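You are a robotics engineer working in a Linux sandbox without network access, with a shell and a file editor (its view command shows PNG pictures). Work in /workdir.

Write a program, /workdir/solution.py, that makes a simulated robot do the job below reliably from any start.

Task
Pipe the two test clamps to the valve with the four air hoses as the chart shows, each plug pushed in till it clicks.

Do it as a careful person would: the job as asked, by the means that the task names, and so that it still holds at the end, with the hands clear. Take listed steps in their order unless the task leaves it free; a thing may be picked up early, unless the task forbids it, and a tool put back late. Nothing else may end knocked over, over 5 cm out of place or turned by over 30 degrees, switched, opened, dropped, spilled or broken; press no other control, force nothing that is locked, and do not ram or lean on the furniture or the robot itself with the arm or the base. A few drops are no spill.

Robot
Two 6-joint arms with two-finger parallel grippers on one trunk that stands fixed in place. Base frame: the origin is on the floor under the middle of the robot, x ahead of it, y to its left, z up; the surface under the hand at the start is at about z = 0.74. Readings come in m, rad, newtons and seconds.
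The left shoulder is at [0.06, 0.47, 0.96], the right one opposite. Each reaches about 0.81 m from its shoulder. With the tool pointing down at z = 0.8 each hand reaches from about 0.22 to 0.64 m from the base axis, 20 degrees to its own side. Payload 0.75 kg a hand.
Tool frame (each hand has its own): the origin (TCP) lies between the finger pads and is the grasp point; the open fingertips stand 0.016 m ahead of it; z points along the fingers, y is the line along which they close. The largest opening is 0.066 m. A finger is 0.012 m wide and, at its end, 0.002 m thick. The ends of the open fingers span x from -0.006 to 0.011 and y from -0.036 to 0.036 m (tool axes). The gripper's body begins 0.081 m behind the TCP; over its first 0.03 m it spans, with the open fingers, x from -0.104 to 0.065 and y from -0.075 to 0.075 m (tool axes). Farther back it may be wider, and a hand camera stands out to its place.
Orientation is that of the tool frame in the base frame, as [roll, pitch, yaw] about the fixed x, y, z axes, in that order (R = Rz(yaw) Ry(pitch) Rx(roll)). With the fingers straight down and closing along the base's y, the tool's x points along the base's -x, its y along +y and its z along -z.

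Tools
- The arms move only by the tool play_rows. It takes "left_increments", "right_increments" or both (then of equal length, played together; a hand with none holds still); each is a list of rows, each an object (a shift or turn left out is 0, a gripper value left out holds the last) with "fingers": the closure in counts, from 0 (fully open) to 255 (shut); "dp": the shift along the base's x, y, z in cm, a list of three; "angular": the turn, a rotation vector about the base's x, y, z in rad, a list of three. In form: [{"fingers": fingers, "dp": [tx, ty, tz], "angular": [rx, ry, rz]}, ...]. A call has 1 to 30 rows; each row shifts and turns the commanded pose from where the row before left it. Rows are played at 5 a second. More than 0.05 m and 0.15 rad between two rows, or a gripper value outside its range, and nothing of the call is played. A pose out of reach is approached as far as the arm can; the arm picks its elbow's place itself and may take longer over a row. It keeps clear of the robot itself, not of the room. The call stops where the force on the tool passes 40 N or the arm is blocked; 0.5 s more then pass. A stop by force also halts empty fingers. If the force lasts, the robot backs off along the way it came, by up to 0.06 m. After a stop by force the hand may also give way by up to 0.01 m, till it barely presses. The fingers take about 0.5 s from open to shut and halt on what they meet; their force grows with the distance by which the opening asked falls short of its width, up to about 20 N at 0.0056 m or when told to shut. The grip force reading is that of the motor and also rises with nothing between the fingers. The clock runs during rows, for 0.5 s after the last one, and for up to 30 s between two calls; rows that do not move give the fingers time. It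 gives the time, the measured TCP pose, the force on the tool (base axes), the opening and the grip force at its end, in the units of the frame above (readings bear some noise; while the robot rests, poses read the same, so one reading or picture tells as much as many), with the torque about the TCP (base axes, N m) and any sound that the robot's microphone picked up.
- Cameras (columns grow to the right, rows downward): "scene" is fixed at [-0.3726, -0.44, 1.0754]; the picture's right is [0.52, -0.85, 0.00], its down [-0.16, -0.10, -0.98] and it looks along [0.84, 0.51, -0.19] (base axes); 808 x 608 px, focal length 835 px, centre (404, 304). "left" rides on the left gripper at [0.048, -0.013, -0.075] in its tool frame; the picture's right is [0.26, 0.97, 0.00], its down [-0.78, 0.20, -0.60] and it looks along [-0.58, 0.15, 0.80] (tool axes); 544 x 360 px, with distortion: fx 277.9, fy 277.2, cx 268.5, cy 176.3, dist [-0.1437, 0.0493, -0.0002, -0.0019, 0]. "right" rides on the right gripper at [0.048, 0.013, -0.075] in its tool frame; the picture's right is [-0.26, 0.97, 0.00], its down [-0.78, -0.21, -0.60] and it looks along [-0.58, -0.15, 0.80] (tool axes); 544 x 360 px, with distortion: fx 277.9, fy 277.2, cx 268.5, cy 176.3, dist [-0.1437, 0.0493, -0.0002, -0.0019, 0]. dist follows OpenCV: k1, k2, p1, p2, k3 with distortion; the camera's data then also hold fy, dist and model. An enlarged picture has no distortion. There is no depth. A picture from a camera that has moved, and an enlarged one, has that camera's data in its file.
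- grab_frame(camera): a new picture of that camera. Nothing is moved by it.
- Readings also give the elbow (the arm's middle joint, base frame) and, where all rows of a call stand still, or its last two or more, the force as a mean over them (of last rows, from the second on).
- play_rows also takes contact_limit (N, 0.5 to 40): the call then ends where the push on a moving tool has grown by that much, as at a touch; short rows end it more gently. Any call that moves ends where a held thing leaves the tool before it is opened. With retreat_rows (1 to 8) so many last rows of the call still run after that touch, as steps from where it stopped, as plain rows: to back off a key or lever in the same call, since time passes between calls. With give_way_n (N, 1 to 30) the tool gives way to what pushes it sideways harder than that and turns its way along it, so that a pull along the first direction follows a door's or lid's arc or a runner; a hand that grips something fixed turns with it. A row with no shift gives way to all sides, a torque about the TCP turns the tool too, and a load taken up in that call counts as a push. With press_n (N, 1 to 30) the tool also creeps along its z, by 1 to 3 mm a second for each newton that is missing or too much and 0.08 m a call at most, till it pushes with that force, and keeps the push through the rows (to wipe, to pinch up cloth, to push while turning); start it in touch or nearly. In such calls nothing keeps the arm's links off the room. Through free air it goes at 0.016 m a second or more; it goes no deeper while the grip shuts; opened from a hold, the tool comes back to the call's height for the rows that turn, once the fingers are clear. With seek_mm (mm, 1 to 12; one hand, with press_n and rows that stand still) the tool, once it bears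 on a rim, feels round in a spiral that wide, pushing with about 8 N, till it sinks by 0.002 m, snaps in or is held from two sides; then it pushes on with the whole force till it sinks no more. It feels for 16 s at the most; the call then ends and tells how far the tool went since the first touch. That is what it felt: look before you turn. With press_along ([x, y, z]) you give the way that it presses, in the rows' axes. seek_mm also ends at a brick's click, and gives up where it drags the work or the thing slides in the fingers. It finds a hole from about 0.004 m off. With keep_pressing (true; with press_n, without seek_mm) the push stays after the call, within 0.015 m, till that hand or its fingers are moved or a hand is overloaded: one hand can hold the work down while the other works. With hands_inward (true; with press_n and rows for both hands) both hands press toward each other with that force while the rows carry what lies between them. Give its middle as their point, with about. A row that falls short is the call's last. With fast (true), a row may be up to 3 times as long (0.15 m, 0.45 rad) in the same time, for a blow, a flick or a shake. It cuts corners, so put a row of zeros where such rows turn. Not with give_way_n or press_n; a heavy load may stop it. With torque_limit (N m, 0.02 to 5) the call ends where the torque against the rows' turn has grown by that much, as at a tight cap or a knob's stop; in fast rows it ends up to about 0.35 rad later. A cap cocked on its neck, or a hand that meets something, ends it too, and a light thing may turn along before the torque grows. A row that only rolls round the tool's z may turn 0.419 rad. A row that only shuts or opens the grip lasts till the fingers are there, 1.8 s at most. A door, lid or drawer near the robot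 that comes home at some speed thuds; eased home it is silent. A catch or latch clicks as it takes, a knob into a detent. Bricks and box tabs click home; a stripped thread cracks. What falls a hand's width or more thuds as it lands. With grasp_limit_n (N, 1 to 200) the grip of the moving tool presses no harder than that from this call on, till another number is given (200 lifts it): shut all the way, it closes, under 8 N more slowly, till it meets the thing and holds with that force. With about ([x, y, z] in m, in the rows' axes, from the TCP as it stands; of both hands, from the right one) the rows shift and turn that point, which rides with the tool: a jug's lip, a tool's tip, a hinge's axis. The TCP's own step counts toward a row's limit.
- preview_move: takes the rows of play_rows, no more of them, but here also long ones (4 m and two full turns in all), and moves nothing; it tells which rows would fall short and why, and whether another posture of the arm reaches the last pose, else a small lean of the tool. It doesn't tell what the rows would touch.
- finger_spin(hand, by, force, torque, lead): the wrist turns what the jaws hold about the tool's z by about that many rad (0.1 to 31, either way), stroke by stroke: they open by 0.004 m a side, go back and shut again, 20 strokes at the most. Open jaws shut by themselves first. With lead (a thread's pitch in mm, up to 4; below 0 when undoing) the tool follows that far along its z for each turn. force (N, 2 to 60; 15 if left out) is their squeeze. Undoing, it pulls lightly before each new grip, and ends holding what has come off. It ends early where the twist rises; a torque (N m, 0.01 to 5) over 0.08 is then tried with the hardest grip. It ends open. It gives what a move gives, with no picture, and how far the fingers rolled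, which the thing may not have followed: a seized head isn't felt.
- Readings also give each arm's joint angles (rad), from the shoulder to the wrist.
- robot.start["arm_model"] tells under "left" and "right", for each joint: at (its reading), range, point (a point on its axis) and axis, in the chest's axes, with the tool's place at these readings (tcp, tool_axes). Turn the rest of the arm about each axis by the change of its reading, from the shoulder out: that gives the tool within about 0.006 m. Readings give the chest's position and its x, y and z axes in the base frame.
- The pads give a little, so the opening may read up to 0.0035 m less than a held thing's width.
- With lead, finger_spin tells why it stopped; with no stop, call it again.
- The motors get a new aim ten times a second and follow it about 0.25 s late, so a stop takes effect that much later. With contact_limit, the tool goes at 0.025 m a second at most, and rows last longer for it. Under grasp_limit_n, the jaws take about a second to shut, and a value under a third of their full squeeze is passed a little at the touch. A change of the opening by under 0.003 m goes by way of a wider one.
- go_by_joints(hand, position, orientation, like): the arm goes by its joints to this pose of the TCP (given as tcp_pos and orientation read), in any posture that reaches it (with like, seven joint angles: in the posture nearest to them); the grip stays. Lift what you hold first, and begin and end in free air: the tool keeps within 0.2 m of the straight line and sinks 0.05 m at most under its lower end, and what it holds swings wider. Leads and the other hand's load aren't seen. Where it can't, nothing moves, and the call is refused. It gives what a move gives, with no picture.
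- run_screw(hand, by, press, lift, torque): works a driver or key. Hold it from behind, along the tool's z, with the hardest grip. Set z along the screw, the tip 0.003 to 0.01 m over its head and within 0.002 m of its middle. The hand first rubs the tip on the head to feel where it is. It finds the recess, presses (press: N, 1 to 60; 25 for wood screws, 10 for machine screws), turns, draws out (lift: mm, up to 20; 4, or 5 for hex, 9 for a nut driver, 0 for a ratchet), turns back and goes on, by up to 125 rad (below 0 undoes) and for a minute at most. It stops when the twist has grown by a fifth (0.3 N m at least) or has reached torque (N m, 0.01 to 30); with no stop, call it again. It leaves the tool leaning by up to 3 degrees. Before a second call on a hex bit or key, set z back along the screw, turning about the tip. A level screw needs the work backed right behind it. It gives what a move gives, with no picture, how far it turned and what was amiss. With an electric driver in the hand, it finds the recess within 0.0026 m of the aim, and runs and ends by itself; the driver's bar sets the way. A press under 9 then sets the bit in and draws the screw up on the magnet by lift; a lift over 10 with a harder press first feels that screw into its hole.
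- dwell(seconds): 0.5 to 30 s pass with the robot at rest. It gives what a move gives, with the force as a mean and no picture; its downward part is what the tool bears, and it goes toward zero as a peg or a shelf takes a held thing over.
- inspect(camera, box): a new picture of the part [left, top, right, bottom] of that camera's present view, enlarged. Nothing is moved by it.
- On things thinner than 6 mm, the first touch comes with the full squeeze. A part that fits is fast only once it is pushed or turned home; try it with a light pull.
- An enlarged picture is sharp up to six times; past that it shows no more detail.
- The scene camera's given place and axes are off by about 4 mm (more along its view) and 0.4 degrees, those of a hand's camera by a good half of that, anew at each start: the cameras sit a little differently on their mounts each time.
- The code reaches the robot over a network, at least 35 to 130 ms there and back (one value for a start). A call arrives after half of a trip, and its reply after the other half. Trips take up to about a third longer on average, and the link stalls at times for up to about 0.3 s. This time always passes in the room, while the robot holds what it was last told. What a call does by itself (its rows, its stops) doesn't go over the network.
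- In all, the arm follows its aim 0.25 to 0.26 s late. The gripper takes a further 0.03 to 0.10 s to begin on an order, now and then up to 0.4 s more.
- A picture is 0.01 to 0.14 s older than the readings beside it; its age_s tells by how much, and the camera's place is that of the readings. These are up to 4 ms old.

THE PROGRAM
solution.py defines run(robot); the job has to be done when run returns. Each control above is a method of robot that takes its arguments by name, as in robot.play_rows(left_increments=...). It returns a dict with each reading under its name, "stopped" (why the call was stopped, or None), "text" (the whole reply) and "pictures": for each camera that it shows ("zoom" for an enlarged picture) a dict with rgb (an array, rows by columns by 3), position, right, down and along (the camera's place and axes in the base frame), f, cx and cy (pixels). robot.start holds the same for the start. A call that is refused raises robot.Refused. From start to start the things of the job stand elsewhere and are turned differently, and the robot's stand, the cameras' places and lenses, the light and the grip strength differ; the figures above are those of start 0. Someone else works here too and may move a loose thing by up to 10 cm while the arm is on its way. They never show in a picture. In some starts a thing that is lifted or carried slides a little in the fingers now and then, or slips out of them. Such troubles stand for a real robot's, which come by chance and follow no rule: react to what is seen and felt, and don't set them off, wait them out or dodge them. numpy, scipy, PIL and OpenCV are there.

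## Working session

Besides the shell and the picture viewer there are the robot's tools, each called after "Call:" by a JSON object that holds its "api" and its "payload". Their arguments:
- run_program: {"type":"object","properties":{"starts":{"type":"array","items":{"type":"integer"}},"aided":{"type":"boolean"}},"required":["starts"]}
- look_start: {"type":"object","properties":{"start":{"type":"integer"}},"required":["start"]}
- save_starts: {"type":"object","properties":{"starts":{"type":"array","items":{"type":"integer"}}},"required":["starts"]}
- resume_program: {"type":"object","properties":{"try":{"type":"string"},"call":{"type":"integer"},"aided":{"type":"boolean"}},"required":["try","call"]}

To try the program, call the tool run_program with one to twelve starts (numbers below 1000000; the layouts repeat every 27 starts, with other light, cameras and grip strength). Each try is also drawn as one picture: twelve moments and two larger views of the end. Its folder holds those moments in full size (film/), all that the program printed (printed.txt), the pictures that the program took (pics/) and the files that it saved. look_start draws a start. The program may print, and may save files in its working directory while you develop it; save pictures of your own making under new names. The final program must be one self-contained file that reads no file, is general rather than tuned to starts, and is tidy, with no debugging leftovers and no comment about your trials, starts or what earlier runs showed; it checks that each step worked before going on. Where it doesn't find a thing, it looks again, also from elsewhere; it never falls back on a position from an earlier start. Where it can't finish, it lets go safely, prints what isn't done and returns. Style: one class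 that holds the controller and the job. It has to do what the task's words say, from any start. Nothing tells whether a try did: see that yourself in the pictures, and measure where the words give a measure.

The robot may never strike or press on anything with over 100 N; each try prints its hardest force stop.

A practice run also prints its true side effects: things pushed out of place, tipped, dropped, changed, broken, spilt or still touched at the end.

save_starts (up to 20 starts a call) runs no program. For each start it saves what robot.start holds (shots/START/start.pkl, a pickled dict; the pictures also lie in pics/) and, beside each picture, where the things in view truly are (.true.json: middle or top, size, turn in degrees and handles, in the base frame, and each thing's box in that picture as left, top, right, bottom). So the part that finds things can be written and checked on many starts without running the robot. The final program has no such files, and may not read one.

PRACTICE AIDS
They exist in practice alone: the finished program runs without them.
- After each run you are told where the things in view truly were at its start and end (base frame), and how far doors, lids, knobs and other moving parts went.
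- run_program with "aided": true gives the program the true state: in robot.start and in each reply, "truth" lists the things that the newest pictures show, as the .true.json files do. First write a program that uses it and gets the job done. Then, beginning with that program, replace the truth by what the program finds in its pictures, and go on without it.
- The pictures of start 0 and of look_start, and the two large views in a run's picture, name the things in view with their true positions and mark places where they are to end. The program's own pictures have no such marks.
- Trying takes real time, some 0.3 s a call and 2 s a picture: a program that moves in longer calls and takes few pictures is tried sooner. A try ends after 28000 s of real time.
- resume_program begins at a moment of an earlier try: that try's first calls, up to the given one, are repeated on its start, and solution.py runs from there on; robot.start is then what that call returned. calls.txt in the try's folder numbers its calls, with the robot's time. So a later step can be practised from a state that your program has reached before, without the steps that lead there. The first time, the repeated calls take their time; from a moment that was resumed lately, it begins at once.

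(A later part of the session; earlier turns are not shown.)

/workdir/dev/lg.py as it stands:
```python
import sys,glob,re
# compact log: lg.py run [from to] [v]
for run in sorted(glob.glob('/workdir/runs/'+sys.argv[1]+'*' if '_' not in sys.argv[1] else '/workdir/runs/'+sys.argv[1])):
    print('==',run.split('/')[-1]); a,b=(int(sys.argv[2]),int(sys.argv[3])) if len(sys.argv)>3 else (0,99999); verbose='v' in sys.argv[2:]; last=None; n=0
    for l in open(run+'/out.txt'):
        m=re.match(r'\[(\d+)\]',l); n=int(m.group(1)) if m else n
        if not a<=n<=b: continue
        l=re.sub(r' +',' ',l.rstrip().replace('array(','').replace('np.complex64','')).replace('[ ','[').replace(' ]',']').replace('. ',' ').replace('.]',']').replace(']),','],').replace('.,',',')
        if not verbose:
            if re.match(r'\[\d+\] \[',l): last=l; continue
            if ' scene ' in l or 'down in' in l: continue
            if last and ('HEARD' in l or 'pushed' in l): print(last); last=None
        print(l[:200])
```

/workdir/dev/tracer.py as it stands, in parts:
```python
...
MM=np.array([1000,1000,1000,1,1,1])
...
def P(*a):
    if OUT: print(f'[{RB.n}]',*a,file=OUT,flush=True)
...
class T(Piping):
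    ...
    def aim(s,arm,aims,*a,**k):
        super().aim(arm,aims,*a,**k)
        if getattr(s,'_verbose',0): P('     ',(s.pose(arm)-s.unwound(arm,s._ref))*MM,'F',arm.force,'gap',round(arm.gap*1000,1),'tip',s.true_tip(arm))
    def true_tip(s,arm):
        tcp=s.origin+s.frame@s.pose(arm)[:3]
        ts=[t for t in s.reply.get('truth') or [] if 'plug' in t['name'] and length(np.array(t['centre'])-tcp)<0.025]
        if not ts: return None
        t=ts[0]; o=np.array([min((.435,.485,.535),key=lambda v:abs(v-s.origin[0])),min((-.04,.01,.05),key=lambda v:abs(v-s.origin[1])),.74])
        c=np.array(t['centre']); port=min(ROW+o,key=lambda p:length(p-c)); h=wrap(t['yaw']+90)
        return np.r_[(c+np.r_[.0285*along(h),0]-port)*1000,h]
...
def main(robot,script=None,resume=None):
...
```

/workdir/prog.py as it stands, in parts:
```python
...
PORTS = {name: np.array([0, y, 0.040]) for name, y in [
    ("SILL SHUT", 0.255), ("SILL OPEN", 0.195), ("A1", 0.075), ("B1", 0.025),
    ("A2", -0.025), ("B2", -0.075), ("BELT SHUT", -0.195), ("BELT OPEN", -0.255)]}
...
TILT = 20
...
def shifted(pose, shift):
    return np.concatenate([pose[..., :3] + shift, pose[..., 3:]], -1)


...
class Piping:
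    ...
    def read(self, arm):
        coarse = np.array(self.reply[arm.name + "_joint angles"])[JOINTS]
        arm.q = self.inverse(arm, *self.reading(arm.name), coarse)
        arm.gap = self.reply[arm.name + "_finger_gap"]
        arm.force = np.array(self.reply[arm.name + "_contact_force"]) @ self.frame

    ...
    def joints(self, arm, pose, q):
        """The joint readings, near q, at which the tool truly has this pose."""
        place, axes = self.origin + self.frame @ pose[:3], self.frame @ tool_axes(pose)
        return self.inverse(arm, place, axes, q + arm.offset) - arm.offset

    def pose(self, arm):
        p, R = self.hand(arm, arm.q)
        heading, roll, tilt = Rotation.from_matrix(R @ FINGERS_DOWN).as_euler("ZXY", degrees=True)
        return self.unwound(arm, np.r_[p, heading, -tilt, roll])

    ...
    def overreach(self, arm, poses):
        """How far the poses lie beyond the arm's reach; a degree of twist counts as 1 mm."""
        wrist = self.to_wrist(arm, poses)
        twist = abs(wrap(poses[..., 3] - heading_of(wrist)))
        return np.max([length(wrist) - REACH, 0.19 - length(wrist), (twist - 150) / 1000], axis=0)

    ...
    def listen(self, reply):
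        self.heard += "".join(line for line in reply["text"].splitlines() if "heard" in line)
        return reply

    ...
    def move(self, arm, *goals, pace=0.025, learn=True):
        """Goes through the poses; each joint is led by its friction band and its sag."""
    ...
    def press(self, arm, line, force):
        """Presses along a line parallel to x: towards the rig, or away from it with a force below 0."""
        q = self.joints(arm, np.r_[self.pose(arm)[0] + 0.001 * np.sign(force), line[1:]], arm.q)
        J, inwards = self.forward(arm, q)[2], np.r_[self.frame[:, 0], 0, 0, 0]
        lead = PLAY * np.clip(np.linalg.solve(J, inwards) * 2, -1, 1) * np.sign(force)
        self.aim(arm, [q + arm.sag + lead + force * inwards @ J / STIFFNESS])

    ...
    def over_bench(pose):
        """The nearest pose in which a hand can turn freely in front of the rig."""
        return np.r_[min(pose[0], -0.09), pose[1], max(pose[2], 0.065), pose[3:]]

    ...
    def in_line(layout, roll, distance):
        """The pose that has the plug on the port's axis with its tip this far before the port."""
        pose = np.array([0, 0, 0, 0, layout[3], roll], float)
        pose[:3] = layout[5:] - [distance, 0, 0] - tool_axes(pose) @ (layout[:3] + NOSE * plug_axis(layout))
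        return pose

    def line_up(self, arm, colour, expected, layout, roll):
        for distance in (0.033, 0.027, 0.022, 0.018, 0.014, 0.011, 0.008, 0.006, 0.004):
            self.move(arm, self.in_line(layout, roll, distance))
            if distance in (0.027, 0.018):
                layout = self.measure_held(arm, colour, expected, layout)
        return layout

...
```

Call:
{"api": "run_program", "payload": {"starts": [0,3], "aided": true}}

```text
start 0: the program ran to its end; ended at 225 s after 204 calls; force stops 0; side effects: rig red b is still touched; picture: runs/022_start0/film.png
truly, at the start (base frame, m): blue air hose middle [0.446, 0.097, 0.746]; blue hose plug middle [0.424, 0.334, 0.747], turned 7.0 degrees; blue hose plug middle [0.475, -0.14, 0.747], turned -176.0 degrees; black air hose middle [0.389, -0.012, 0.743]; black hose plug middle [0.372, 0.224, 0.747], turned -2.0 degrees; black hose plug middle [0.449, -0.241, 0.747], turned -166.0 degrees; green air hose middle [0.428, 0.107, 0.745]; green hose plug middle [0.441, 0.345, 0.747], turned 5.0 degrees; green hose plug middle [0.393, -0.129, 0.748], turned 166.0 degrees; red air hose middle [0.3, -0.13, 0.743]; red hose plug middle [0.329, -0.366, 0.747], turned -174.0 degrees
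truly, at the end (base frame, m): blue air hose middle [0.446, 0.097, 0.746]; blue hose plug middle [0.424, 0.334, 0.747], turned 7.0 degrees; blue hose plug middle [0.475, -0.14, 0.747], turned -176.0 degrees; black air hose middle [0.389, -0.012, 0.743]; black hose plug middle [0.372, 0.224, 0.748], turned -2.0 degrees; black hose plug middle [0.45, -0.241, 0.748], turned -165.0 degrees; green air hose middle [0.428, 0.107, 0.745]; green hose plug middle [0.441, 0.345, 0.747], turned 5.0 degrees; green hose plug middle [0.393, -0.129, 0.748], turned 165.0 degrees; red air hose middle [0.232, -0.08, 0.673]; red hose plug middle [0.405, -0.068, 0.776], turned -91.0 degrees; hose chart middle [0.785, 0.005, 0.873], turned -104.0 degrees
fitted 0

start 3: the program ran to its end; ended at 212 s after 210 calls; force stops 0; side effects: rig red b is still touched; picture: runs/022_start3/film.png
truly, at the start (base frame, m): blue air hose middle [0.451, 0.098, 0.743]; blue hose plug middle [0.453, 0.336, 0.747], turned 1.0 degrees; blue hose plug middle [0.46, -0.14, 0.747], turned -179.0 degrees; black air hose middle [0.434, -0.096, 0.743]; black hose plug middle [0.421, 0.142, 0.747], turned 4.0 degrees; black hose plug middle [0.458, -0.333, 0.747], turned -176.0 degrees; green air hose middle [0.492, 0.038, 0.743]; green hose plug middle [0.504, 0.276, 0.747], turned -2.0 degrees; green hose plug middle [0.491, -0.2, 0.747], turned 178.0 degrees; red air hose middle [0.317, -0.069, 0.743]; red hose plug middle [0.311, 0.169, 0.747], turned 3.0 degrees; red hose plug middle [0.334, -0.307, 0.747], turned -177.0 degrees
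truly, at the end (base frame, m): blue air hose middle [0.451, 0.098, 0.743]; blue hose plug middle [0.453, 0.336, 0.747], turned 1.0 degrees; blue hose plug middle [0.46, -0.14, 0.747], turned -179.0 degrees; black air hose middle [0.434, -0.096, 0.743]; black hose plug middle [0.421, 0.142, 0.747], turned 4.0 degrees; green air hose middle [0.492, 0.038, 0.743]; green hose plug middle [0.504, 0.276, 0.747], turned -2.0 degrees; green hose plug middle [0.491, -0.2, 0.747], turned 178.0 degrees; red air hose middle [0.28, -0.07, 0.675]; red hose plug middle [0.216, -0.068, 0.466], turned 99.0 degrees; red hose plug middle [0.458, -0.065, 0.779], turned -91.0 degrees
fitted 0
```

```bash
cd /workdir; python3 dev/lg.py 022_start0 45 999 v | cut -c1-150 | sed 's/gap 13.[0-9]//' | head -120
```

```text
== 022_start0
[46] down in 9
[48] taken err [3.7 3 5.1 0.5 -0.6 1] 
[51] [{'name': 'blue hose plug', 'centre': [0.424, 0.334, 0.747], 'size': [0.015, 0.015, 0.052], 'yaw': 7.0, 'tilt': 90, 'foot_top_z': [0.739, 0.756]}
[51] PORT B2 0
[55] held [3.1 -1.6 11 20.2 0.9] port [-1.2 -73.5 41.4] pose [-59.5 -72.6 49.7 0.2 20 0.2]  1.5
[58] held [3.1 -1.6 10.9 20.1 0.9] port [-1 -73.4 41.4] pose [-53.8 -72.5 53.2 -0 20.2 -0]  1.8
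[63] tip [-1.5 -1 -3 0]
[63] push from [-3.7 0.6 -1 -0 0.1 0.2] mouth [-33.8 -72.4 52.7 0 20.1 0] F [-4.6 -5.5 0.2]
[64] [-1.1 0.3 0.7 -0.1 0.1 0.2] F [-4.7 -5.8 0.6]  tip [0.5 -1 -2 0]
[65] [1.5 0.9 1.3 0.2 -0 -0] F [-6.5 -7.9 1.7]  tip [3.5 0.5 -1 1]
[66] [2.8 1.2 1.3 0.2 -0.3 0.1] F [-8.6 -8.9 2]  tip [4.5 0 -1 0]
[67] [3.7 1.1 1.2 0.3 -0.3 -0] F [-10.4 -6.9 1.6]  tip [5.5 0 -1 0]
[68] [6.6 0.9 1.2 0.5 -0.3 -0] F [-6.8 -1.3 -0.3]  tip [8.5 0.5 -1 1]
[69] [7.1 0.9 1.2 0.5 -0.3 0.1] F [-10.2 -3.5 1.6]  tip [8.5 0.5 -1 1]
[70] [8.4 1.3 1 0.3 -0.2 -0] F [-16 -6.4 3.4]  tip [9.5 0 -1 0]
[71] [8.6 1.4 1 0.3 -0.2 -0] F [-17.1 -6.6 3.4]  tip [9.5 0 -1 0]
[72] [8.8 1.3 1 0.3 -0.2 -0] F [-15.8 -1.7 2.8]  tip [10.5 0 -1 0]
[73] [9.9 0.6 1.3 0.9 -0.3 -0.2] F [-16.6 -0.6 0.9]  tip [11.5 -0.5 -1 1]
[74] [11.2 0.5 1.3 0.9 -0.2 -0.1] F [-16.2 -0.1 -0.2]  tip [12.5 -0.5 -1 1]
[75] HEARD heard: snap
[75] [12.6 0.7 1.5 0.8 -0.3 -0] F [-17.4 -0.8 -0.7]  tip [13.5 -0.5 -1 1]
[76] [13 0.9 1.4 0.6 -0.2 0.2] F [-19 -2.8 1.5]  tip [14.5 0.5 -1 1]
[77] [12.8 0.9 1.4 1 -0.2 0.1] F [5.9 8.4 0.4]  tip [14.5 0.5 -1 1]
[77] pushed True
[80] HEARD heard: pop
[82] PORT BELT SHUT 0
[86] held [3 -1.6 10.7 16.1 0.1] port [-0.5 -193.5 41.1] pose [-59.7 -193.7 50.7 0.4 19.9 -0.2]  1.8
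[89] held [3.2 -1.6 10.3 16.4 0.3] port [0 -193.5 41.1] pose [-50.1 -191 52.5 0 16.2 0]  1.9
[94] tip [-2.5 -1.5 -3 -1]
[94] push from [-5.5 -0.5 -0.7 0 -0.1 -0] mouth [-31.8 -192.1 51.9 0 16.4 0] F [-3.8 -3.3 0.7]
[95] [-2.8 -0.1 0.1 0 0.1 0] F [-4.4 -4.7 0.4]  tip [-0.5 -1.5 -2 -1]
[96] [-0.7 0.7 0.2 0 -0 0] F [-7.2 -5.3 2.6]  tip [1.5 -0.5 -2 -1]
[97] [-0.4 0.7 0.1 -0 -0.1 0.1] F [-13 -6.1 4.8]  tip [1.5 -0.5 -3 -1]
[98] [2.5 1.2 0.8 0 0.1 0.3] F [-9 -2.6 1.6]  tip [4.5 0 -2 0]
[99] [4.6 1.2 0.8 -0.1 0.2 0.4] F [-8.5 -1.4 1.1]  tip [7.5 0 -1 0]
[100] [5.8 1.3 0.8 -0.2 0.2 0.4] F [-14.7 -5 3.5]  tip [8.5 -0.5 -1 -1]
[101] [5.9 1.3 0.7 -0.2 0.1 0.4] F [-14 -5.3 4.6]  tip [8.5 -0.5 -1 -1]
[102] [6.4 1.3 0.8 0 -0.1 0.3] F [-15.8 -2.3 3.2]  tip [8.5 0 -1 0]
[103] [7.2 0.9 0.8 0.1 -0.1 0.1] F [-17.1 -3.2 4.5]  tip [9.5 0 -1 0]
[104] [7.5 0.8 0.8 0.1 -0.1 0.1] F [-19 -1.6 3.3]  tip [9.5 0 -1 0]
[105] [9 0.8 0.6 0.1 -0.1 0.1] F [-24.3 -4.4 4] gap 14.1 tip [10.5 0 -1 0]
[106] [11.3 0.9 0.3 0.1 -0.1 0.3] F [-23.7 -3.2 3.9] gap 14.1 tip [10.5 0 -1 0]
[107] HEARD heard: snap
[107] [14.9 0.8 1.2 0.2 0.1 0.3] F [-18.5 -0.4 -0.5]  tip [13.5 0.5 -1 1]
[108] [16.4 0.6 1.1 0.1 0.2 0.3] F [-18.5 -4.2 3.3]  tip [14.5 0.5 -1 1]
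[109] [16.3 0.8 1.1 -0 0.3 0.3] F [-0.2 1.5 2.7]  tip [14.5 0 -1 0]
[109] pushed True
[112] HEARD heard: pop
[114] PORT A2 5
[118] held [6.5 -1.6 9.9 10.7 -0.9] port [-0.3 -23.5 40.6] pose [-58.1 -25.2 50.7 -0 16.8 5.1]  1.2
[121] held [6.5 -1.6 10 10.3 -0.8] port [-0.6 -23.4 41.2] pose [-48.3 -24.8 48.6 -0.2 10.2 4.8]  1.3
[126] tip [-3.5 -2.5 -3 -1]
[126] push from [-4.8 -1.6 -0.7 -0.1 -0.1 -0.3] mouth [-28 -22.3 52.3 0 10.3 5] F [-7.1 -8 0.9]
[127] [-3.6 -1.8 -3.2 -0.1 -0.1 -0.4] F [-6.2 -8 1.4]  tip [-2.5 -2.5 -5 -1]
[128] [-2.2 -2.8 -3.3 -0.1 -0.1 -0.4] F [-4.9 -6.3 1.3]  tip [-0.5 -3.5 -5 -1]
[129] [-1.5 -3.2 -3.9 0 -0.1 -0.4] F [-6.3 -7.8 0.6]  tip [-0.5 -3.5 -6 -1]
[130] [-0.6 -3.2 -3.1 -0 -0.5 -0.3] F [-9 -7.7 0.5]  tip [0.5 -3.5 -5 -1]
[131] [-0.3 -3.2 -3 -0.1 -0.7 -0.5] F [-11.5 -6.1 1.5]  tip [0.5 -3.5 -5 -1]
[132] [-0.2 -3.2 -3 -0.2 -0.9 -0.3] F [-15.5 -6.2 1.9]  tip [0.5 -3.5 -5 -1]
[133] [-0.4 -3.5 -1.5 -0.3 -1.3 -0.4] F [-6.5 -6.5 0.6]  tip [0.5 -4.5 -4 -1]
[133] pushed False
[134] PORT BELT OPEN 0
[138] held [6.5 -1.5 10.1 9.8 -0.7] port [0.2 -253.6 41.1] pose [-55.9 -251.6 50.8 0.2 10 0.1]  1.6
[141] held [6.5 -1.5 10 10.1 -0.7] port [-0.3 -253.7 40.9] pose [-46 -251 51.6 -0.3 9.8 -0.1]  1.6
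[146] tip [-2.5 -1.5 -2 -1]
[146] push from [-3.4 -0.2 -0 -0.2 0.1 0.1] mouth [-27.6 -251.8 51.8 0 10.1 0] F [-5.3 -3 0.5]
[147] [-1.7 0.2 -0.5 -0.2 0.1 0.1] F [-6.4 -3.7 0.7]  tip [-0.5 -0.5 -3 -1]
[148] [-0.2 0.2 -0.1 -0.2 -0 0.1] F [-5.1 -2.7 0.6]  tip [0.5 -0.5 -2 -1]
[149] [0.2 0.1 -0.6 -0.2 -0.2 0.1] F [-8.2 -4.4 1.7]  tip [1.5 -0.5 -3 -1]
[150] [0.5 0.1 -0.6 0 -0.2 -0.1] F [-8.4 -1.7 2.6]  tip [1.5 -1 -3 0]
[151] [0.7 0.1 -0.3 0 -0.2 -0.1] F [-10.4 -1.6 1.7]  tip [1.5 -1 -2 0]
[152] [1.3 0.2 0.2 0 -0.2 -0.1] F [-13.5 -3.2 2.8]  tip [1.5 0 -2 0]
[153] [-1 -0.9 -1.2 0.1 -0.5 -0.4] F [2.5 2.6 -1.9]  tip [0.5 -2 -3 0]
[153] pushed False
[154] PORT BELT SHUT 0
[158] held [6.7 -1.5 9.6 10 -0.5] port [-0.9 -193.5 41.5] pose [-54.4 -193.1 50.5 0.1 10.1 0.1]  1.4
[161] held [6.8 -1.5 9.6 9.9 -0.5] port [-0.3 -193.3 41.3] pose [-46 -191.9 51.6 0.2 10.1 0.1]  1.4
[166] tip [-1.5 2 -1 0]
[166] push from [-2.8 1.8 1.5 -0 0.3 0.3] mouth [-27.3 -191.6 51.9 0 9.9 0] F [-5.6 -3.8 0.1]
[167] [-0.5 0.7 0.1 0 0 0.1] F [-6.4 -3.6 1.1]  tip [0.5 0 -2 0]
[168] [0.3 0.5 -0.4 -0.1 -0.1 -0.1] F [-8.4 -4.2 2.9]  tip [1.5 0 -2 0]
[169] [0.6 0.5 -0.3 0.1 -0.3 0.1] F [-10.2 -4.6 3.6]  tip [1.5 0 -2 0]
[170] [1.3 0.8 0.4 -0 -0.2 -0.1] F [-12 -2.7 3.3]  tip [2.5 0 -2 0]
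[171] [5 0.3 0.7 0.3 0 -0] F [-9 -0.7 -0.9]  tip [6.5 0 -1 0]
[172] [7.4 0.4 1 0.1 0.1 -0.1] F [-15.1 -3.7 1.7]  tip [8.5 0 -1 0]
[173] [8.4 0.5 0.7 -0.1 -0.1 -0.2] F [-17.9 -5.3 3.5]  tip [9.5 0 -1 0]
[174] [9.1 0.4 0.4 0.2 -0.2 -0.2] F [-21.8 -5.3 4.7]  tip [10.5 0 -1 0]
[175] [9.8 0.4 0.3 0.1 -0.2 -0.1] F [-23.4 -4.2 4]  tip [10.5 0 -1 0]
[176] [10.3 0.3 0.3 -0.1 -0.3 0] F [-23.5 -2.8 3.3]  tip [10.5 0 -1 0]
[177] HEARD heard: snap
[177] [14.9 0.2 1.6 -0.1 0.2 0.3] F [-18.5 1.7 2.7]  tip [14.5 0 0 0]
[178] [15.2 0.5 1.6 -0.2 -0.2 0.1] F [-20.5 -4.3 4.5]  tip [14.5 0 0 0]
[179] [15.1 0.6 1.7 -0.2 -0.3 -0] F [1.4 2.4 3.8]  tip [14.5 0 0 0]
[179] pushed True
[182] HEARD heard: pop
[184] PORT B2 0
[188] held [8 -1.7 10.2 5.6 -1.1] port [-1.2 -73.4 41.6] pose [-54.3 -74 48 -0.2 9.8 -0.2]  1.4
[191] held [8.2 -1.6 9.9 6 -1.1] port [-0.9 -73.5 41.7] pose [-45.2 -73.7 49.2 0.1 5.1 -0.3]  1.6
[196] tip [-4.5 -2.5 -4 -1]
[196] push from [-4.6 -2.1 -2.4 0 -0.2 -0.2] mouth [-25.8 -71.3 52.4 0 6 0] F [-7.2 -6.7 -0.3]
[197] [-3.6 -1.2 -3.4 -0.1 -0.3 -0.2] F [-7.2 -6.6 0.4]  tip [-3.5 -1.5 -5 -1]
[198] [-2.7 -0.3 -1.4 -0.1 -0.2 -0.1] F [-3 -2.4 -2.6]  tip [-2.5 -0.5 -3 -1]
[199] [0 -3 -1.2 -0.3 -0.1 -0.3] F [-0.3 0.6 0.8]  tip [0.5 -3.5 -2 -1]
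[200] [0.1 -3 -1.3 -0.3 -0.1 -0.3] F [-8.8 -6.7 2]  tip [0.5 -3.5 -3 -1]
[201] [0.3 -3 -1.3 -0.3 -0.2 -0.3] F [-12.5 -7 1]  tip [0.5 -3.5 -3 -1]
[202] [0.5 -2.9 -1.2 -0.2 -0.5 -0.2] F [-11.8 -2.4 1.9]  tip [0.5 -3.5 -2 -1]
[203] [-0.6 -4.4 -4.1 -0.4 -0.6 -0.5] F [3.3 5 0]  tip [-0.5 -5.5 -5 -1]
[203] pushed False
[204] END fitted [] t 225.0 real 381
```

```bash
cd /workdir; cat > solution.py <<'E'
import sys; sys.path[:0]=['/workdir','/workdir/dev']
import tracer
from tracer import *
def resync(C,arm):
    r=C.robot.play_rows(**{arm.name+'_increments':[{'dp':[-1,0,0]}]*3},contact_limit=0.5); C.reply=r; C.read(arm)
    if r['stopped']: arm.aim=arm.q
    else: arm.aim=arm.q+arm.sag
    tracer.P('resync',r['stopped'],C.true_tip(arm))
def script(C):
    arm=C.arms[1]; colour='red'
    layout=None
    for name,off in [('B2',(0,0)),('BELT SHUT',(0,-3)),('A2',(0,0)),('BELT OPEN',(3,0)),('BELT SHUT',(-3,3))]:
        port=PORTS[name]
        expected = np.r_[0.002, 0, 0.0103, TILT, 0, port]
        layout = expected if layout is None else np.r_[layout[:5],port]
        rolls = -arm.side * np.arange(0, 31, 5)
        roll = next((r for r in rolls if C.overreach(arm, C.in_line(layout, r, -0.03)) < 0), rolls[-1])
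        tracer.P('PORT',name,roll,off)
        C.move(arm,C.over_bench(C.in_line(layout,roll,.055)),C.in_line(layout,roll,.04))
        layout=C.line_up(arm,colour,expected,layout,roll); mouth=C.in_line(layout,roll,0)
        C.move(arm,shifted(mouth,[-.003,off[0]/1000,off[1]/1000]))
        tracer.P('tip',C.true_tip(arm),(C.pose(arm)-mouth)*MM); t=C.reply['time']; C.heard=''
        r=C.listen(C.robot.play_rows(right_increments=[{}]*10,press_n=16,seek_mm=4,press_along=list(C.frame[:,0]))); C.reply=r; C.read(arm)
        tracer.P('after',round(r['time']-t,1),'s',(C.pose(arm)-mouth)*MM,'F',arm.force,'tip',C.true_tip(arm),arm.gap)
        resync(C,arm)
        if 'snap' in C.heard and 'pop' not in C.heard:
            for f in (8,12,16,20,24):
                C.press(arm,mouth,-f)
                if 'pop' in C.heard: break
            C.aim(arm,[arm.q+arm.sag])
        C.move(arm,C.in_line(layout,roll,.05),learn=False)
def run(robot): tracer.main(robot,script,resume=('022_start0',51))
E
ls runs/022_start0/snap*
```

```text
runs/022_start0/snap28.pkl
runs/022_start0/snap51.pkl
```

Call:
{"api": "resume_program", "payload": {"try": "022_start0", "call": 51, "aided": true}}

```text
start 0: the program ran to its end; ended at 218 s after 86 calls; force stops 0; side effects: rig red b is still touched; picture: runs/023_start0/film.png
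truly, at the start (base frame, m): blue air hose middle [0.446, 0.097, 0.746]; blue hose plug middle [0.424, 0.334, 0.747], turned 7.0 degrees; blue hose plug middle [0.475, -0.14, 0.747], turned -176.0 degrees; black air hose middle [0.389, -0.012, 0.743]; black hose plug middle [0.372, 0.224, 0.747], turned -2.0 degrees; black hose plug middle [0.449, -0.241, 0.747], turned -166.0 degrees; green air hose middle [0.428, 0.107, 0.745]; green hose plug middle [0.441, 0.345, 0.747], turned 5.0 degrees; green hose plug middle [0.393, -0.129, 0.748], turned 166.0 degrees; red air hose middle [0.3, -0.13, 0.743]; red hose plug middle [0.329, -0.366, 0.747], turned -174.0 degrees
truly, at the end (base frame, m): blue air hose middle [0.446, 0.097, 0.746]; blue hose plug middle [0.424, 0.334, 0.747], turned 7.0 degrees; blue hose plug middle [0.475, -0.14, 0.747], turned -176.0 degrees; black air hose middle [0.389, -0.012, 0.743]; black hose plug middle [0.372, 0.224, 0.748], turned -2.0 degrees; black hose plug middle [0.45, -0.241, 0.748], turned -165.0 degrees; green air hose middle [0.428, 0.107, 0.745]; green hose plug middle [0.441, 0.345, 0.747], turned 5.0 degrees; green hose plug middle [0.393, -0.129, 0.748], turned 165.0 degrees; red air hose middle [0.235, -0.213, 0.682]; red hose plug middle [0.409, -0.184, 0.783], turned -88.0 degrees; hose chart middle [0.785, 0.005, 0.873], turned -104.0 degrees
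fitted 0
```

```bash
cd /workdir; python3 dev/lg.py 023_start0 45 999 v | cut -c1-200 | sed 's/gap 13.[0-9]//' | head -120
```

```text
== 023_start0
[51] PORT B2 0 (0, 0)
[55] held [3.1 -1.6 11 20.3 0.9] port [-1.2 -73.6 41.4] pose [-60.3 -72.7 50.1 0.2 20 0.3]  1.7
[58] held [3 -1.6 11.2 19 1.3] port [-1 -73.3 41.4] pose [-52.1 -72.2 53 -0.2 20.2 0]  1.8
[64] tip [-1.5 -1 -1 0] [-3.1 0.7 1.2 0.1 -0 0.1]
[65] TEXT the right tool went since the first touch: [0.0078, 0.0002, 0.0009]
[65] HEARD heard: snap
[65] STOPPED stopped in row 10 (right hand): it sank and bears again, or is held from two sides; the commanded pose is now the measured one
[65] after 8.9 s [14.5 1.8 1.7 0.4 -2.9 -0.9] F [1.3 1.7 4.6] tip [14.5 0 0 0] 0.0139
[66] STOPPED stopped in row 1 (right hand): the force on the tool changed by as much as was asked; the commanded pose now lies on the row's line, as far along as the tool got
[66] resync stopped in row 1 (right hand): the force on the tool changed by as much as was asked; the commanded pose now lies on the row's line, as far along as the tool got [14.5 0 0 0]
[71] HEARD heard: pop
[73] PORT BELT SHUT 0 (0, -3)
[77] held [3.2 -1.6 10.8 14.4 -0.2] port [-0.2 -193.4 41.2] pose [-59.2 -194.2 51.7 -0.1 18.9 -0.1]  1.4
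[80] held [3.4 -1.6 10.3 14.1 0.2] port [-0.6 -193.3 41.5] pose [-49.4 -192.1 52.7 -0 14.3 0.1]  1.5
[86] tip [-1.5 -1.5 -5 -1] [-3.8 -0.2 -2.3 -0.2 -0.2 -0]
[87] TEXT the right tool went since the first touch: [0.013, 0.0007, 0.0065]
[87] STOPPED stopped in row 10 (right hand): it sank and bears again, or is held from two sides; the commanded pose is now the measured one
[87] after 13.3 s [12.2 1.6 1 -0.6 -2.7 -0.6] F [-0.7 -0.3 2.6] tip [10.5 0.5 -1 -1] 0.0139
[88] STOPPED stopped in row 1 (right hand): the force on the tool changed by as much as was asked; the commanded pose now lies on the row's line, as far along as the tool got
[88] resync stopped in row 1 (right hand): the force on the tool changed by as much as was asked; the commanded pose now lies on the row's line, as far along as the tool got [10.5 0.5 -1 -1]
[89] PORT A2 5 (0, 0)
[93] held [5.7 -1.5 9.9 10.6 0.4] port [-0.6 -23.7 40.9] pose [-58.7 -25.2 50.4 0.3 14.2 4.8]  1.4
[96] held [5.6 -1.6 10 10.5 0.4] port [-0.5 -23.5 40.7] pose [-47.9 -22.1 51.9 0.1 10.6 4.9]  1.4
[102] tip [-1.5 0 -2 0] [-3.5 0.5 0.9 -0 0 0]
[103] TEXT the right tool went since the first touch: [0.0066, 0.0, -0.0016]
[103] STOPPED stopped in row 10 (right hand): it sank and bears again, or is held from two sides; the commanded pose is now the measured one
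[103] after 3.9 s [7.2 2 -1.7 0.2 -2.3 -0.7] F [-3.9 -7 0.8] tip [7.5 1 -3 0] 0.0139
[104] STOPPED stopped in row 1 (right hand): the force on the tool changed by as much as was asked; the commanded pose now lies on the row's line, as far along as the tool got
[104] resync stopped in row 1 (right hand): the force on the tool changed by as much as was asked; the commanded pose now lies on the row's line, as far along as the tool got [7.5 1.5 -3 1]
[105] PORT BELT OPEN 0 (3, 0)
[109] held [5.7 -1.5 10.1 4.1 0.2] port [-0.8 -253.4 41.6] pose [-55 -252.8 49.8 0.1 10.2 0.2]  1.5
[112] held [5.7 -1.5 10.2 4 0.2] port [-0.3 -253.5 41.1] pose [-44.9 -251.8 51.5 -0.4 4.2 0.1]  1.9
[118] tip [-1.5 2.5 -2 1] [-3.3 2.8 -0 -0.2 0.1 0]
[119] TEXT the right tool went since the first touch: [0.0088, 0.0, -0.0032]
[119] after 17.6 s [8.6 5.3 -4.5 0.6 -2 -1] F [-16.7 -2.2 -2] tip [4.5 5.5 -5 3] 0.0137
[120] STOPPED stopped in row 1 (right hand): the force on the tool changed by as much as was asked; the commanded pose now lies on the row's line, as far along as the tool got
[120] resync stopped in row 1 (right hand): the force on the tool changed by as much as was asked; the commanded pose now lies on the row's line, as far along as the tool got [3.5 5.5 -6 3]
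[121] PORT BELT SHUT 0 (-3, 3)
[125] held [11.4 -1.6 11.3 11.7 -1.3] port [-0.6 -193.5 41.6] pose [-53.4 -193.8 50.1 0.1 3.8 -0.2]  1.4
[128] held [13.4 -1.8 8.6 5.5 -2.6] port [-0.7 -193.1 41.1] pose [-43.7 -192.3 53.7 0.2 12 -0.1]  1.5
[134] tip [0.5 -2 0 2] [-3.4 -4.1 1.7 0.1 -0.7 -0.3]
[135] TEXT the right tool went since the first touch: [0.0063, -0.0011, -0.0003]
[135] STOPPED stopped in row 10 (right hand): it sank and bears again, or is held from two sides; the commanded pose is now the measured one
[135] after 10.3 s [7.8 -3.4 9.7 0.3 -2.7 -0.9] F [-0.6 1.4 1.4] tip [8.5 -0.5 8 3] 0.0137
[136] STOPPED stopped in row 1 (right hand): the force on the tool changed by as much as was asked; the commanded pose now lies on the row's line, as far along as the tool got
[136] resync stopped in row 1 (right hand): the force on the tool changed by as much as was asked; the commanded pose now lies on the row's line, as far along as the tool got [8.5 -0.5 8 3]
[137] END fitted [] t 218.2 real 203
```

```bash
cd /workdir; cat > solution.py <<'E'
import sys; sys.path[:0]=['/workdir','/workdir/dev']
import tracer
from tracer import *
def script(C):
    arm=C.arms[1]
    for name,roll in [('A2',5),('B2',0),('BELT SHUT',0)]:
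        layout=np.r_[0.002, 0, 0.0103, TILT, 0, PORTS[name]-[0.02,0,0]]
        C.move(arm,C.over_bench(C.in_line(layout,roll,.055)),C.in_line(layout,roll,.04))
        tracer.P(name,np.round(arm.q,2).tolist())
        for d in (0.033, 0.027, 0.022, 0.018, 0.014, 0.011, 0.008, 0.006, 0.004,0.002,0,-.002,-.004,-.006):
            q0,a0=arm.q,arm.aim; goal=C.in_line(layout,roll,d); qg=C.joints(arm,goal,arm.q)
            C.move(arm,goal)
            tracer.P('err',((C.pose(arm)-goal)*MM)[:3],'want',((qg-q0)*1000)[:3],'daim',((arm.aim-a0)*1000)[:3],'dq',((arm.q-q0)*1000)[:3],'lag',((arm.aim-arm.q)*1000))
        q0=arm.q; C.reply=C.robot.dwell(seconds=1); C.read(arm); tracer.P('creep',(arm.q-q0)*1000)
def run(robot): tracer.main(robot,script,resume=('022_start0',51))
E
```

```text
(no output)
```

Call:
{"api": "resume_program", "payload": {"try": "022_start0", "call": 51, "aided": true}}

```text
start 0: the program ran to its end; ended at 136 s after 48 calls; force stops 0; side effects: rig red b is still touched; picture: runs/024_start0/film.png
truly, at the start (base frame, m): blue air hose middle [0.446, 0.097, 0.746]; blue hose plug middle [0.424, 0.334, 0.747], turned 7.0 degrees; blue hose plug middle [0.475, -0.14, 0.747], turned -176.0 degrees; black air hose middle [0.389, -0.012, 0.743]; black hose plug middle [0.372, 0.224, 0.747], turned -2.0 degrees; black hose plug middle [0.449, -0.241, 0.747], turned -166.0 degrees; green air hose middle [0.428, 0.107, 0.745]; green hose plug middle [0.441, 0.345, 0.747], turned 5.0 degrees; green hose plug middle [0.393, -0.129, 0.748], turned 166.0 degrees; red air hose middle [0.3, -0.13, 0.743]; red hose plug middle [0.329, -0.366, 0.747], turned -174.0 degrees
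truly, at the end (base frame, m): blue air hose middle [0.446, 0.097, 0.746]; blue hose plug middle [0.424, 0.334, 0.747], turned 7.0 degrees; blue hose plug middle [0.475, -0.14, 0.747], turned -176.0 degrees; black air hose middle [0.389, -0.012, 0.743]; black hose plug middle [0.372, 0.224, 0.748], turned -2.0 degrees; black hose plug middle [0.45, -0.241, 0.748], turned -165.0 degrees; green air hose middle [0.428, 0.107, 0.745]; green hose plug middle [0.441, 0.345, 0.747], turned 5.0 degrees; green hose plug middle [0.393, -0.129, 0.748], turned 165.0 degrees; red air hose middle [0.297, -0.314, 0.751]; red hose plug middle [0.445, -0.187, 0.776], turned -90.0 degrees; hose chart middle [0.785, 0.005, 0.873], turned -104.0 degrees
fitted 0
```

```bash
cd /workdir; python3 dev/lg.py 024_start0 45 999 v | cut -c1-200 | cut -d' ' -f2- | head -120
```

```text
024_start0
A2 [1.04, 0.78, 1.35, -0.37, 0.79, 1.22]
err [-0.1 1.6 -1] want [-14.5 9.3 -20.9] daim [-14.5 9.3 -20.9] dq [-15.4 11.5 -21.5] lag [-0.9 17.3 -37.1 0.6 18.1 -2.3]
err [-1.6 2.7 -0.3] want [-9 7.7 -19] daim [-9 7.7 -19] dq [-4.2 9.4 -20.3] lag [-5.7 15.5 -35.8 5.6 19 -11.6]
err [1.4 0.4 0.2] want [-13 6.7 -15.4] daim [-13 6.7 -15.4] dq [-15.1 6.6 -14.8] lag [-3.7 15.6 -36.3 5.9 23.1 -6.8]
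err [-0 -0 -0] want [-4.5 7 -14.3] daim [-4.5 7 -14.3] dq [-4.6 3.8 -6.7] lag [-3.5 18.8 -43.9 7.9 29.7 -10]
err [0.3 0.4 0.6] want [-6.3 10.3 -21.6] daim [-6.3 10.3 -21.6] dq [-6.5 7.5 -17.3] lag [-3.3 21.6 -48.2 8.1 32.2 -9.9]
err [-0.2 1.3 -0.3] want [-4.6 8.2 -15] daim [-4.6 8.2 -14.8] dq [-2.7 13.6 -25.2] lag [-5.2 16.2 -37.8 6.7 20.3 -5]
err [0.1 -1.2 -0.4] want [-6.7 0.1 -0.7] daim [-6.7 0.1 -0.7] dq [-7.7 0.6 -1.1] lag [-4.1 15.7 -37.4 6.9 19.4 -1.8]
err [0 -0.9 0.3] want [-2.1 3.2 -7] daim [-2.1 3.7 -7.4] dq [-2.7 2.2 -6.6] lag [-3.6 17.2 -38.2 7.4 17.8 -1.5]
err [-0.1 0.7 0] want [-2.6 4.8 -7.8] daim [-2.6 4.8 -7.8] dq [-1.2 7.8 -14] lag [-5 14.2 -32 8.2 14.2 -4.4]
err [0.5 -1.1 0] want [-4.6 0.8 -1.3] daim [-4.6 0.8 -1.3] dq [-5.7 1.3 -3] lag [-3.9 13.7 -30.4 9.1 11.6 -7.4]
err [-1 -0.8 0.3] want [-2 3.3 -6] daim [-2 3.8 -6] dq [-0.9 0.2 -1.5] lag [-5 17.3 -34.9 10 12.5 -11.9]
err [-0.2 -0.5 0.2] want [-4.2 7 -12.2] daim [-4.2 7 -12.2] dq [-4.5 4.1 -6.7] lag [-4.7 20.2 -40.3 10.3 17.6 -7.9]
err [0.9 0.6 -0] want [-2.8 6.8 -13.3] daim [-2.8 6.8 -13.3] dq [-4.5 7.1 -13.2] lag [-3 19.9 -40.4 6.9 21.8 -2.2]
err [0 0.6 0.1] want [-1.4 3.7 -7.9] daim [-1.4 3.7 -7.9] dq [-1.4 3 -6.5] lag [-2.9 20.5 -41.8 7.3 23.5 -3.8]
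creep [-0.1 1.5 -2.9 0.4 1.3 -0.8]
B2 [1.0, 0.68, 1.52, -0.43, 0.79, 1.22]
err [-0.1 -0.1 -3.8] want [-12.7 21.3 -29.4] daim [-12.7 21.3 -27] dq [-11.8 27.8 -25.8] lag [-4.3 24.9 -51.6 17 34 -17.6]
err [-0.3 0.9 -0.8] want [-11.1 2.9 -22] daim [-11.1 2.9 -18.4] dq [-11 6.3 -26.9] lag [-4.4 21.4 -43.1 7 26.6 -8.4]
err [-0.5 -1.3 0.7] want [-8.5 4.5 -10.8] daim [-8.5 4.5 -10.8] dq [-10.7 -0.2 -5.2] lag [-2.3 26.1 -48.7 4.5 28.4 -5.1]
err [-0.9 1.2 0.2] want [-4.6 11.2 -18.4] daim [-4.6 11.2 -17.7] dq [-2 13.2 -23.5] lag [-4.9 24.2 -43 4.6 22.6 -7.7]
err [-1.4 -1.1 -0.8] want [-9.2 4.7 -8] daim [-9.2 4.7 -8] dq [-7.5 4.1 -4.1] lag [-6.6 24.7 -46.9 7.8 22.6 -11.7]
err [0.8 -0.2 1] want [-6.7 5.6 -13.9] daim [-6.7 5.6 -13.9] dq [-7.4 5.3 -16.9] lag [-5.9 25 -43.9 8 19.9 -6.2]
err [-0.1 -0 -0.9] want [-4.2 5.4 -7.1] daim [-4.2 5.4 -7.1] dq [-3.9 7.9 -8.6] lag [-6.2 22.5 -42.4 7.8 20.7 -6]
err [0.4 -0.9 -0.4] want [-3.5 1 -5.3] daim [-3.5 1 -5.3] dq [-5 1.4 -4.7] lag [-4.7 22.1 -43 7.8 20.5 -4.2]
err [0.1 -0.6 -0.2] want [-1.7 3.1 -7.4] daim [-1.7 3.5 -7.4] dq [-2.9 2.4 -5.5] lag [-3.5 23.2 -44.9 6.9 22 -2.4]
err [-0.1 -0.6 -0.1] want [-2.1 4.2 -8.9] daim [-2.1 4.2 -8.9] dq [-3.4 2 -4.5] lag [-2.1 25.4 -49.3 5.5 25.4 -0.3]
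err [0.3 0.5 0.5] want [-1.8 5.7 -11.4] daim [-1.8 5.7 -10.1] dq [-2.5 5.7 -13.7] lag [-1.5 25.4 -45.7 3.1 22.9 3.3]
err [-0.3 1 -0.3] want [-2.5 3.6 -4.7] daim [-2.5 3.6 -4.7] dq [-1.6 5.2 -7.2] lag [-2.3 23.7 -43.2 2.2 23.6 3.6]
err [-0.6 -0.1 -0.4] want [-4 2 -4.7] daim [-4 2 -4.7] dq [-3.9 0.1 0.4] lag [-2.4 25.6 -48.3 2.9 28.8 -0.4]
err [-0.5 1 -0.2] want [-3.3 5.5 -12.3] daim [-3.3 5.5 -12] dq [-1.8 6.6 -13.9] lag [-4 24.5 -46.5 2.1 26.8 -4.3]
creep [-0.3 1 -2 -0.8 0.5 -0]
BELT SHUT [0.83, 0.46, 1.95, -0.52, 0.56, 1.19]
err [0.6 -1.9 -1.6] want [-13.7 15.1 -8.2] daim [-13.7 15.1 -8.2] dq [-16.3 20.8 -12.6] lag [-1.8 23.3 -29.8 2.1 7.9 -1.1]
err [-0.9 -1.7 -0.8] want [-8.5 3.5 -13.4] daim [-8.5 3.5 -13.4] dq [-10.4 3.5 -11.2] lag [0.1 23.3 -32 -3.2 8.7 9.3]
err [0.3 -0.2 -0.7] want [-7.2 7.8 -17.4] daim [-7.2 7.8 -17.4] dq [-8.8 9.6 -17.8] lag [1.7 21.5 -31.6 -2.1 12.4 7.4]
err [0.9 1.7 1] want [-5.5 4.5 -11.9] daim [-5.5 4.5 -11.9] dq [-6.6 3.6 -14.5] lag [2.7 22.5 -29 -7.6 16.5 13.7]
err [-0.3 -0.6 -0.2] want [-6 7.4 -9.9] daim [-6 7.4 -9.9] dq [-8.6 4.5 -3.2] lag [5.2 25.4 -35.8 -5.8 23.8 13.1]
err [0 1 0.3] want [-2.7 7.8 -16.2] daim [-2.7 7.8 -16.2] dq [-2.2 7.3 -16.6] lag [4.7 25.9 -35.4 -7.7 21.8 14.2]
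err [-1.6 0.4 -0.5] want [-5.7 5.4 -9.1] daim [-5.7 5.4 -9.1] dq [-0.4 6.2 -8.3] lag [-0.6 25.2 -36.2 0.2 15.6 2.8]
err [1.1 -0.2 0.3] want [-8.7 2.5 -7.2] daim [-8.7 2.5 -7.2] dq [-9.5 3.7 -10.4] lag [0.2 24 -33.1 0.4 15.4 8.8]
err [-0.8 -0.2 0] want [-2.6 2.2 -3.3] daim [-2.6 2.2 -3.3] dq [-0.2 0.9 -0.3] lag [-2.3 25.4 -36.1 5.6 16.5 2.5]
err [1 -0.2 -0.8] want [-5.8 4.6 -9.5] daim [-5.8 4.6 -9.5] dq [-8 7.2 -10] lag [-0.1 22.8 -35.6 4.4 21.1 -1.6]
err [1.2 1.7 -0.1] want [-1.2 0.8 -6] daim [-1.2 0.8 -6] dq [-1.1 4.4 -12.1] lag [-0.2 19.2 -29.6 1.1 20.5 -2.4]
err [-0.1 0.4 0.6] want [-3.4 -0.3 -0.6] daim [-3.4 -10.3 -0.6] dq [-2 1.6 -8.4] lag [-1.7 7.3 -21.8 -4.4 6.3 3.7]
err [-2.3 -3.4 -2] want [-4.8 1.6 1.2] daim [-4.8 13.4 17.2] dq [-5.8 0.6 10.9] lag [-0.7 20.1 -15.5 2.2 11.1 -1.9]
err [0 1.3 0.3] want [-2.3 4.4 -16.4] daim [-2.3 4.4 -32.4] dq [-2 4.5 -18.4] lag [-0.9 20 -29.4 -6.8 13.7 11.2]
creep [0 0.3 -2.2 0 0.9 1.5]
END fitted [] t 135.5 real 70
```

```bash
cd /workdir; cat > dev/bias.py <<'E'
import sys,glob,re,numpy as np
for run in sorted(glob.glob('/workdir/runs/'+sys.argv[1]+'*'),key=lambda r:int(r.split('start')[-1])):
    out={'left':[],'right':[]}; rows=[]
    for l in open(run+'/out.txt'):
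        m=re.search(r' take (\w+)',l)
        if m: arm=m.group(1)
        m=re.match(r"\[\d+\]       \[([^\]]*)\] F \[([^\]]*)\]",l)
        if m: rows.append(np.r_[np.array(m.group(1).split(),float)[:3],float(m.group(2).split()[0])])
        if 'push from' in l: rows=[]
        if 'pushed' in l:
            r=np.array(rows)
            if 'True' in l: out[arm].append('(%.0f|%.1f,%.1f|%.0f)'%(r[-2,0],*r[-3:,1:3].mean(0),r[:,3].min()))
            else: out[arm].append('X(%.0f|%.1f,%.1f)'%tuple(r[-2,:3]))
    for a in out: print(run[-10:],a[0],' '.join(out[a]))
E
python3 dev/bias.py 017; python3 dev/bias.py 022
```

```text
017_start0 l (15|0.2,-0.4|-24) (14|-0.7,0.3|-23) (17|-1.0,0.2|-23) (15|-0.7,1.1|-24)
017_start0 r (15|1.0,0.5|-23) X(-2|0.3,-1.6) X(-2|-0.6,-0.5) X(3|1.0,0.4) X(-1|-0.2,-1.0) (16|1.6,0.9|-26) X(2|-3.5,-3.8) X(2|-2.9,-0.8) X(2|-2.4,-2.8) (17|0.7,0.4|-28)
017_start1 l (15|0.1,0.6|-29) (15|-0.4,1.0|-22) X(10|-0.4,0.4) X(-1|-0.2,-1.0) X(8|-1.3,-0.4) X(2|-1.0,0.1) (15|-0.7,1.0|-21) (16|0.2,0.0|-22)
017_start1 r X(1|-4.1,-4.3) X(1|-2.5,-3.1) (14|0.1,1.3|-23) X(3|0.5,0.8) (15|0.8,0.7|-21) X(2|0.3,-0.6) X(3|0.6,0.8) (14|-0.0,2.0|-24) (15|0.5,0.8|-20)
017_start2 l (16|0.3,-1.3|-22)
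017_start2 r (16|0.4,-0.2|-19) (15|0.5,1.6|-20) (15|0.7,0.6|-21)
017_start3 l X(2|2.9,-1.8) X(2|3.1,-2.6) X(2|3.6,-3.0) X(-2|-0.4,-2.1) (12|0.9,3.1|-24) (13|0.2,0.7|-26) (15|0.4,0.5|-20) (14|0.1,0.6|-18)
017_start3 r (15|1.2,1.2|-24) X(2|-0.1,-1.2) X(-2|0.1,-2.6) X(-2|0.5,-0.5) (16|0.8,1.4|-21) X(1|-3.4,-2.7) (15|1.3,0.9|-20)
017_start4 l (14|-0.8,-0.1|-25) (15|-0.4,0.0|-23) (15|0.2,0.7|-21)
017_start4 r X(1|-1.6,-1.7) (14|0.4,0.7|-17) (13|0.9,0.1|-26) (14|0.1,1.3|-21) X(-1|-0.1,-1.9) X(1|0.6,0.7) X(-1|0.9,-0.5) (14|0.8,1.1|-18)
017_start5 l 
017_start5 r 
022_start0 l 
022_start0 r (13|0.8,1.4|-19) (16|0.7,1.1|-24) X(-0|-3.2,-3.0) X(1|0.2,0.2) (15|0.4,1.6|-24) X(0|-2.9,-1.2)
022_start3 l 
022_start3 r X(1|-2.2,0.1) (16|1.2,0.6|-22) X(1|1.0,-3.1) (16|0.8,1.6|-25) X(3|-0.0,-0.8) (15|0.4,1.3|-26)
```

```bash
cd /workdir; python3 dev/lg.py 017_start1 590 660 v | cut -c1-120 | cut -d' ' -f2- | grep -v "^\[-[0-9]" | head -50; grep -h gripper_force -r runs/017_start1/printed.txt | head -3
```

```text
017_start1
held [3.1 0 11.1 24 0.9] port [2.6 195.4 39.3] pose [-60.2 194.4 50.7 -0.1 20.2 -0.5] gap 13.7 1.3
held [3.2 -0 10.9 24.3 0.9] port [3.5 195.5 39.1] pose [-49.3 194.6 50.7 -0.3 24 0.1] gap 13.7 1.3
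push from [-1.9 -1.8 1.2 -0.1 -0 -0.1] mouth [-30.1 195 50.4 0 24.3 0] F [-5 2.5 1.7]
[1.1 0.8 0.8 -0.1 -0.1 0.1] F [-5.6 2.1 1.1] gap 13.7
[2.9 -0.1 0.4 -0.1 -0.3 0.1] F [-6.9 2.5 1.7] gap 13.7
[3.4 -0.1 0.7 0.1 -0.3 0.2] F [-9.3 1.3 3.4] gap 13.7
[4.1 -0.1 0.3 0.2 -0.3 0.3] F [-13 3.2 2.6] gap 13.7
[5.2 -0.1 0.8 0.1 -0.3 0.3] F [-11.2 1.3 0.9] gap 13.7
[6.5 -0.2 1 -0 -0.3 0.2] F [-12.2 1.3 0.1] gap 13.7
[6.7 -0.2 0.8 0.1 -0.4 0.2] F [-15.4 1.3 3.1] gap 13.7
[7.3 -0.1 0.3 0.2 -0.4 0.3] F [-20.3 3.3 5.4] gap 13.7
[7.6 -0.1 0.3 0.3 -0.4 0.3] F [-22.8 3.5 3.4] gap 13.7
[7.8 -0.1 0.5 0.3 -0.4 0.3] F [-23.8 1.7 4.4] gap 13.7
[8.3 -0.3 0.5 0.4 -0.4 0.2] F [-28.2 3.8 4.9] gap 13.7
[9.5 -0.2 0.4 0.5 -0.4 0.1] F [-30.3 0.9 5.5] gap 13.7
[9.7 -0.4 0.4 0.6 -0.3 0.1] F [-32.5 2.1 6.3] gap 13.7
[9.5 -0.2 0.7 0.7 -0.4 0.3] F [0.6 0.2 4.5] gap 13.7
pushed False
held [4.9 -0.3 11 24.3 -0.3] port [3.4 195.4 39.2] pose [-58.1 195 51.3 0 24.3 0.2] gap 13.7 1.3
held [5.4 -0.5 10.5 23.9 -0.3] port [2.9 195.7 39.6] pose [-46.1 195.8 51.1 -0.1 24.5 -0.1] gap 13.7 1.4
push from [-4.6 -1 -0.1 -0.1 -0.2 -0.2] mouth [-28.5 196.3 51.3 0 23.9 0] F [-5.8 2.7 0.1]
pushed False
held [4.5 -0.1 11.4 24.5 0] port [2.6 195.3 39.7] pose [-56 196.4 52.5 -0.2 24.1 -0.2] gap 13.7 1.3
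held [4.8 -0.2 10.9 25.6 -0] port [3.5 195.9 39.4] pose [-46.7 193.8 53.3 0.1 24.8 -0.3] gap 13.7 1.3
push from [-4.1 0.4 0 -0 0 -0.1] mouth [-28.9 196.1 51.2 0 25.6 0] F [-3 1.8 0.6]
[0.1 -0.9 -0.7 -0.1 -0.1 0.1] F [-10.9 3 4.4] gap 13.7
[1.7 -0.8 -0.4 -0.1 0.1 0] F [-8.5 1.7 0.5] gap 13.7
[2.3 -0.8 -0.6 -0.1 0.2 0.1] F [-11 2.5 2.7] gap 13.7
[4.9 -0.7 -0.2 -0.2 0.2 0] F [-10.2 -0.7 -0.1] gap 13.7
[5.3 -0.8 -0.4 -0.1 0.2 0.1] F [-18 4.5 4.6] gap 13.7
[5.6 -0.8 -0.4 -0.1 -0.1 0.2] F [-19.4 2.4 3.5] gap 13.7
[6.8 -1.2 -0.4 0 -0.1 0] F [-26 2.9 4.2] gap 13.7
[6.9 -1.3 -0.5 0.2 -0.1 0] F [-26 3.6 4.6] gap 13.7
[7.3 -1 -0.3 0.2 -0.2 0] F [-28.6 1.1 5.6] gap 13.7
[7.8 -1.3 -0.4 0.2 -0.1 0.1] F [-33.2 5.1 7] gap 13.7
[7.7 -1.3 -0.4 0.3 -0.2 0] F [-6.1 2 6.3] gap 13.7
pushed False
RECOVER RuntimeError('the black plug does not click into SILL OPEN')
let go left [-148 219.9 26.8 24.6 21.2 -0.1] gap 13.7
```

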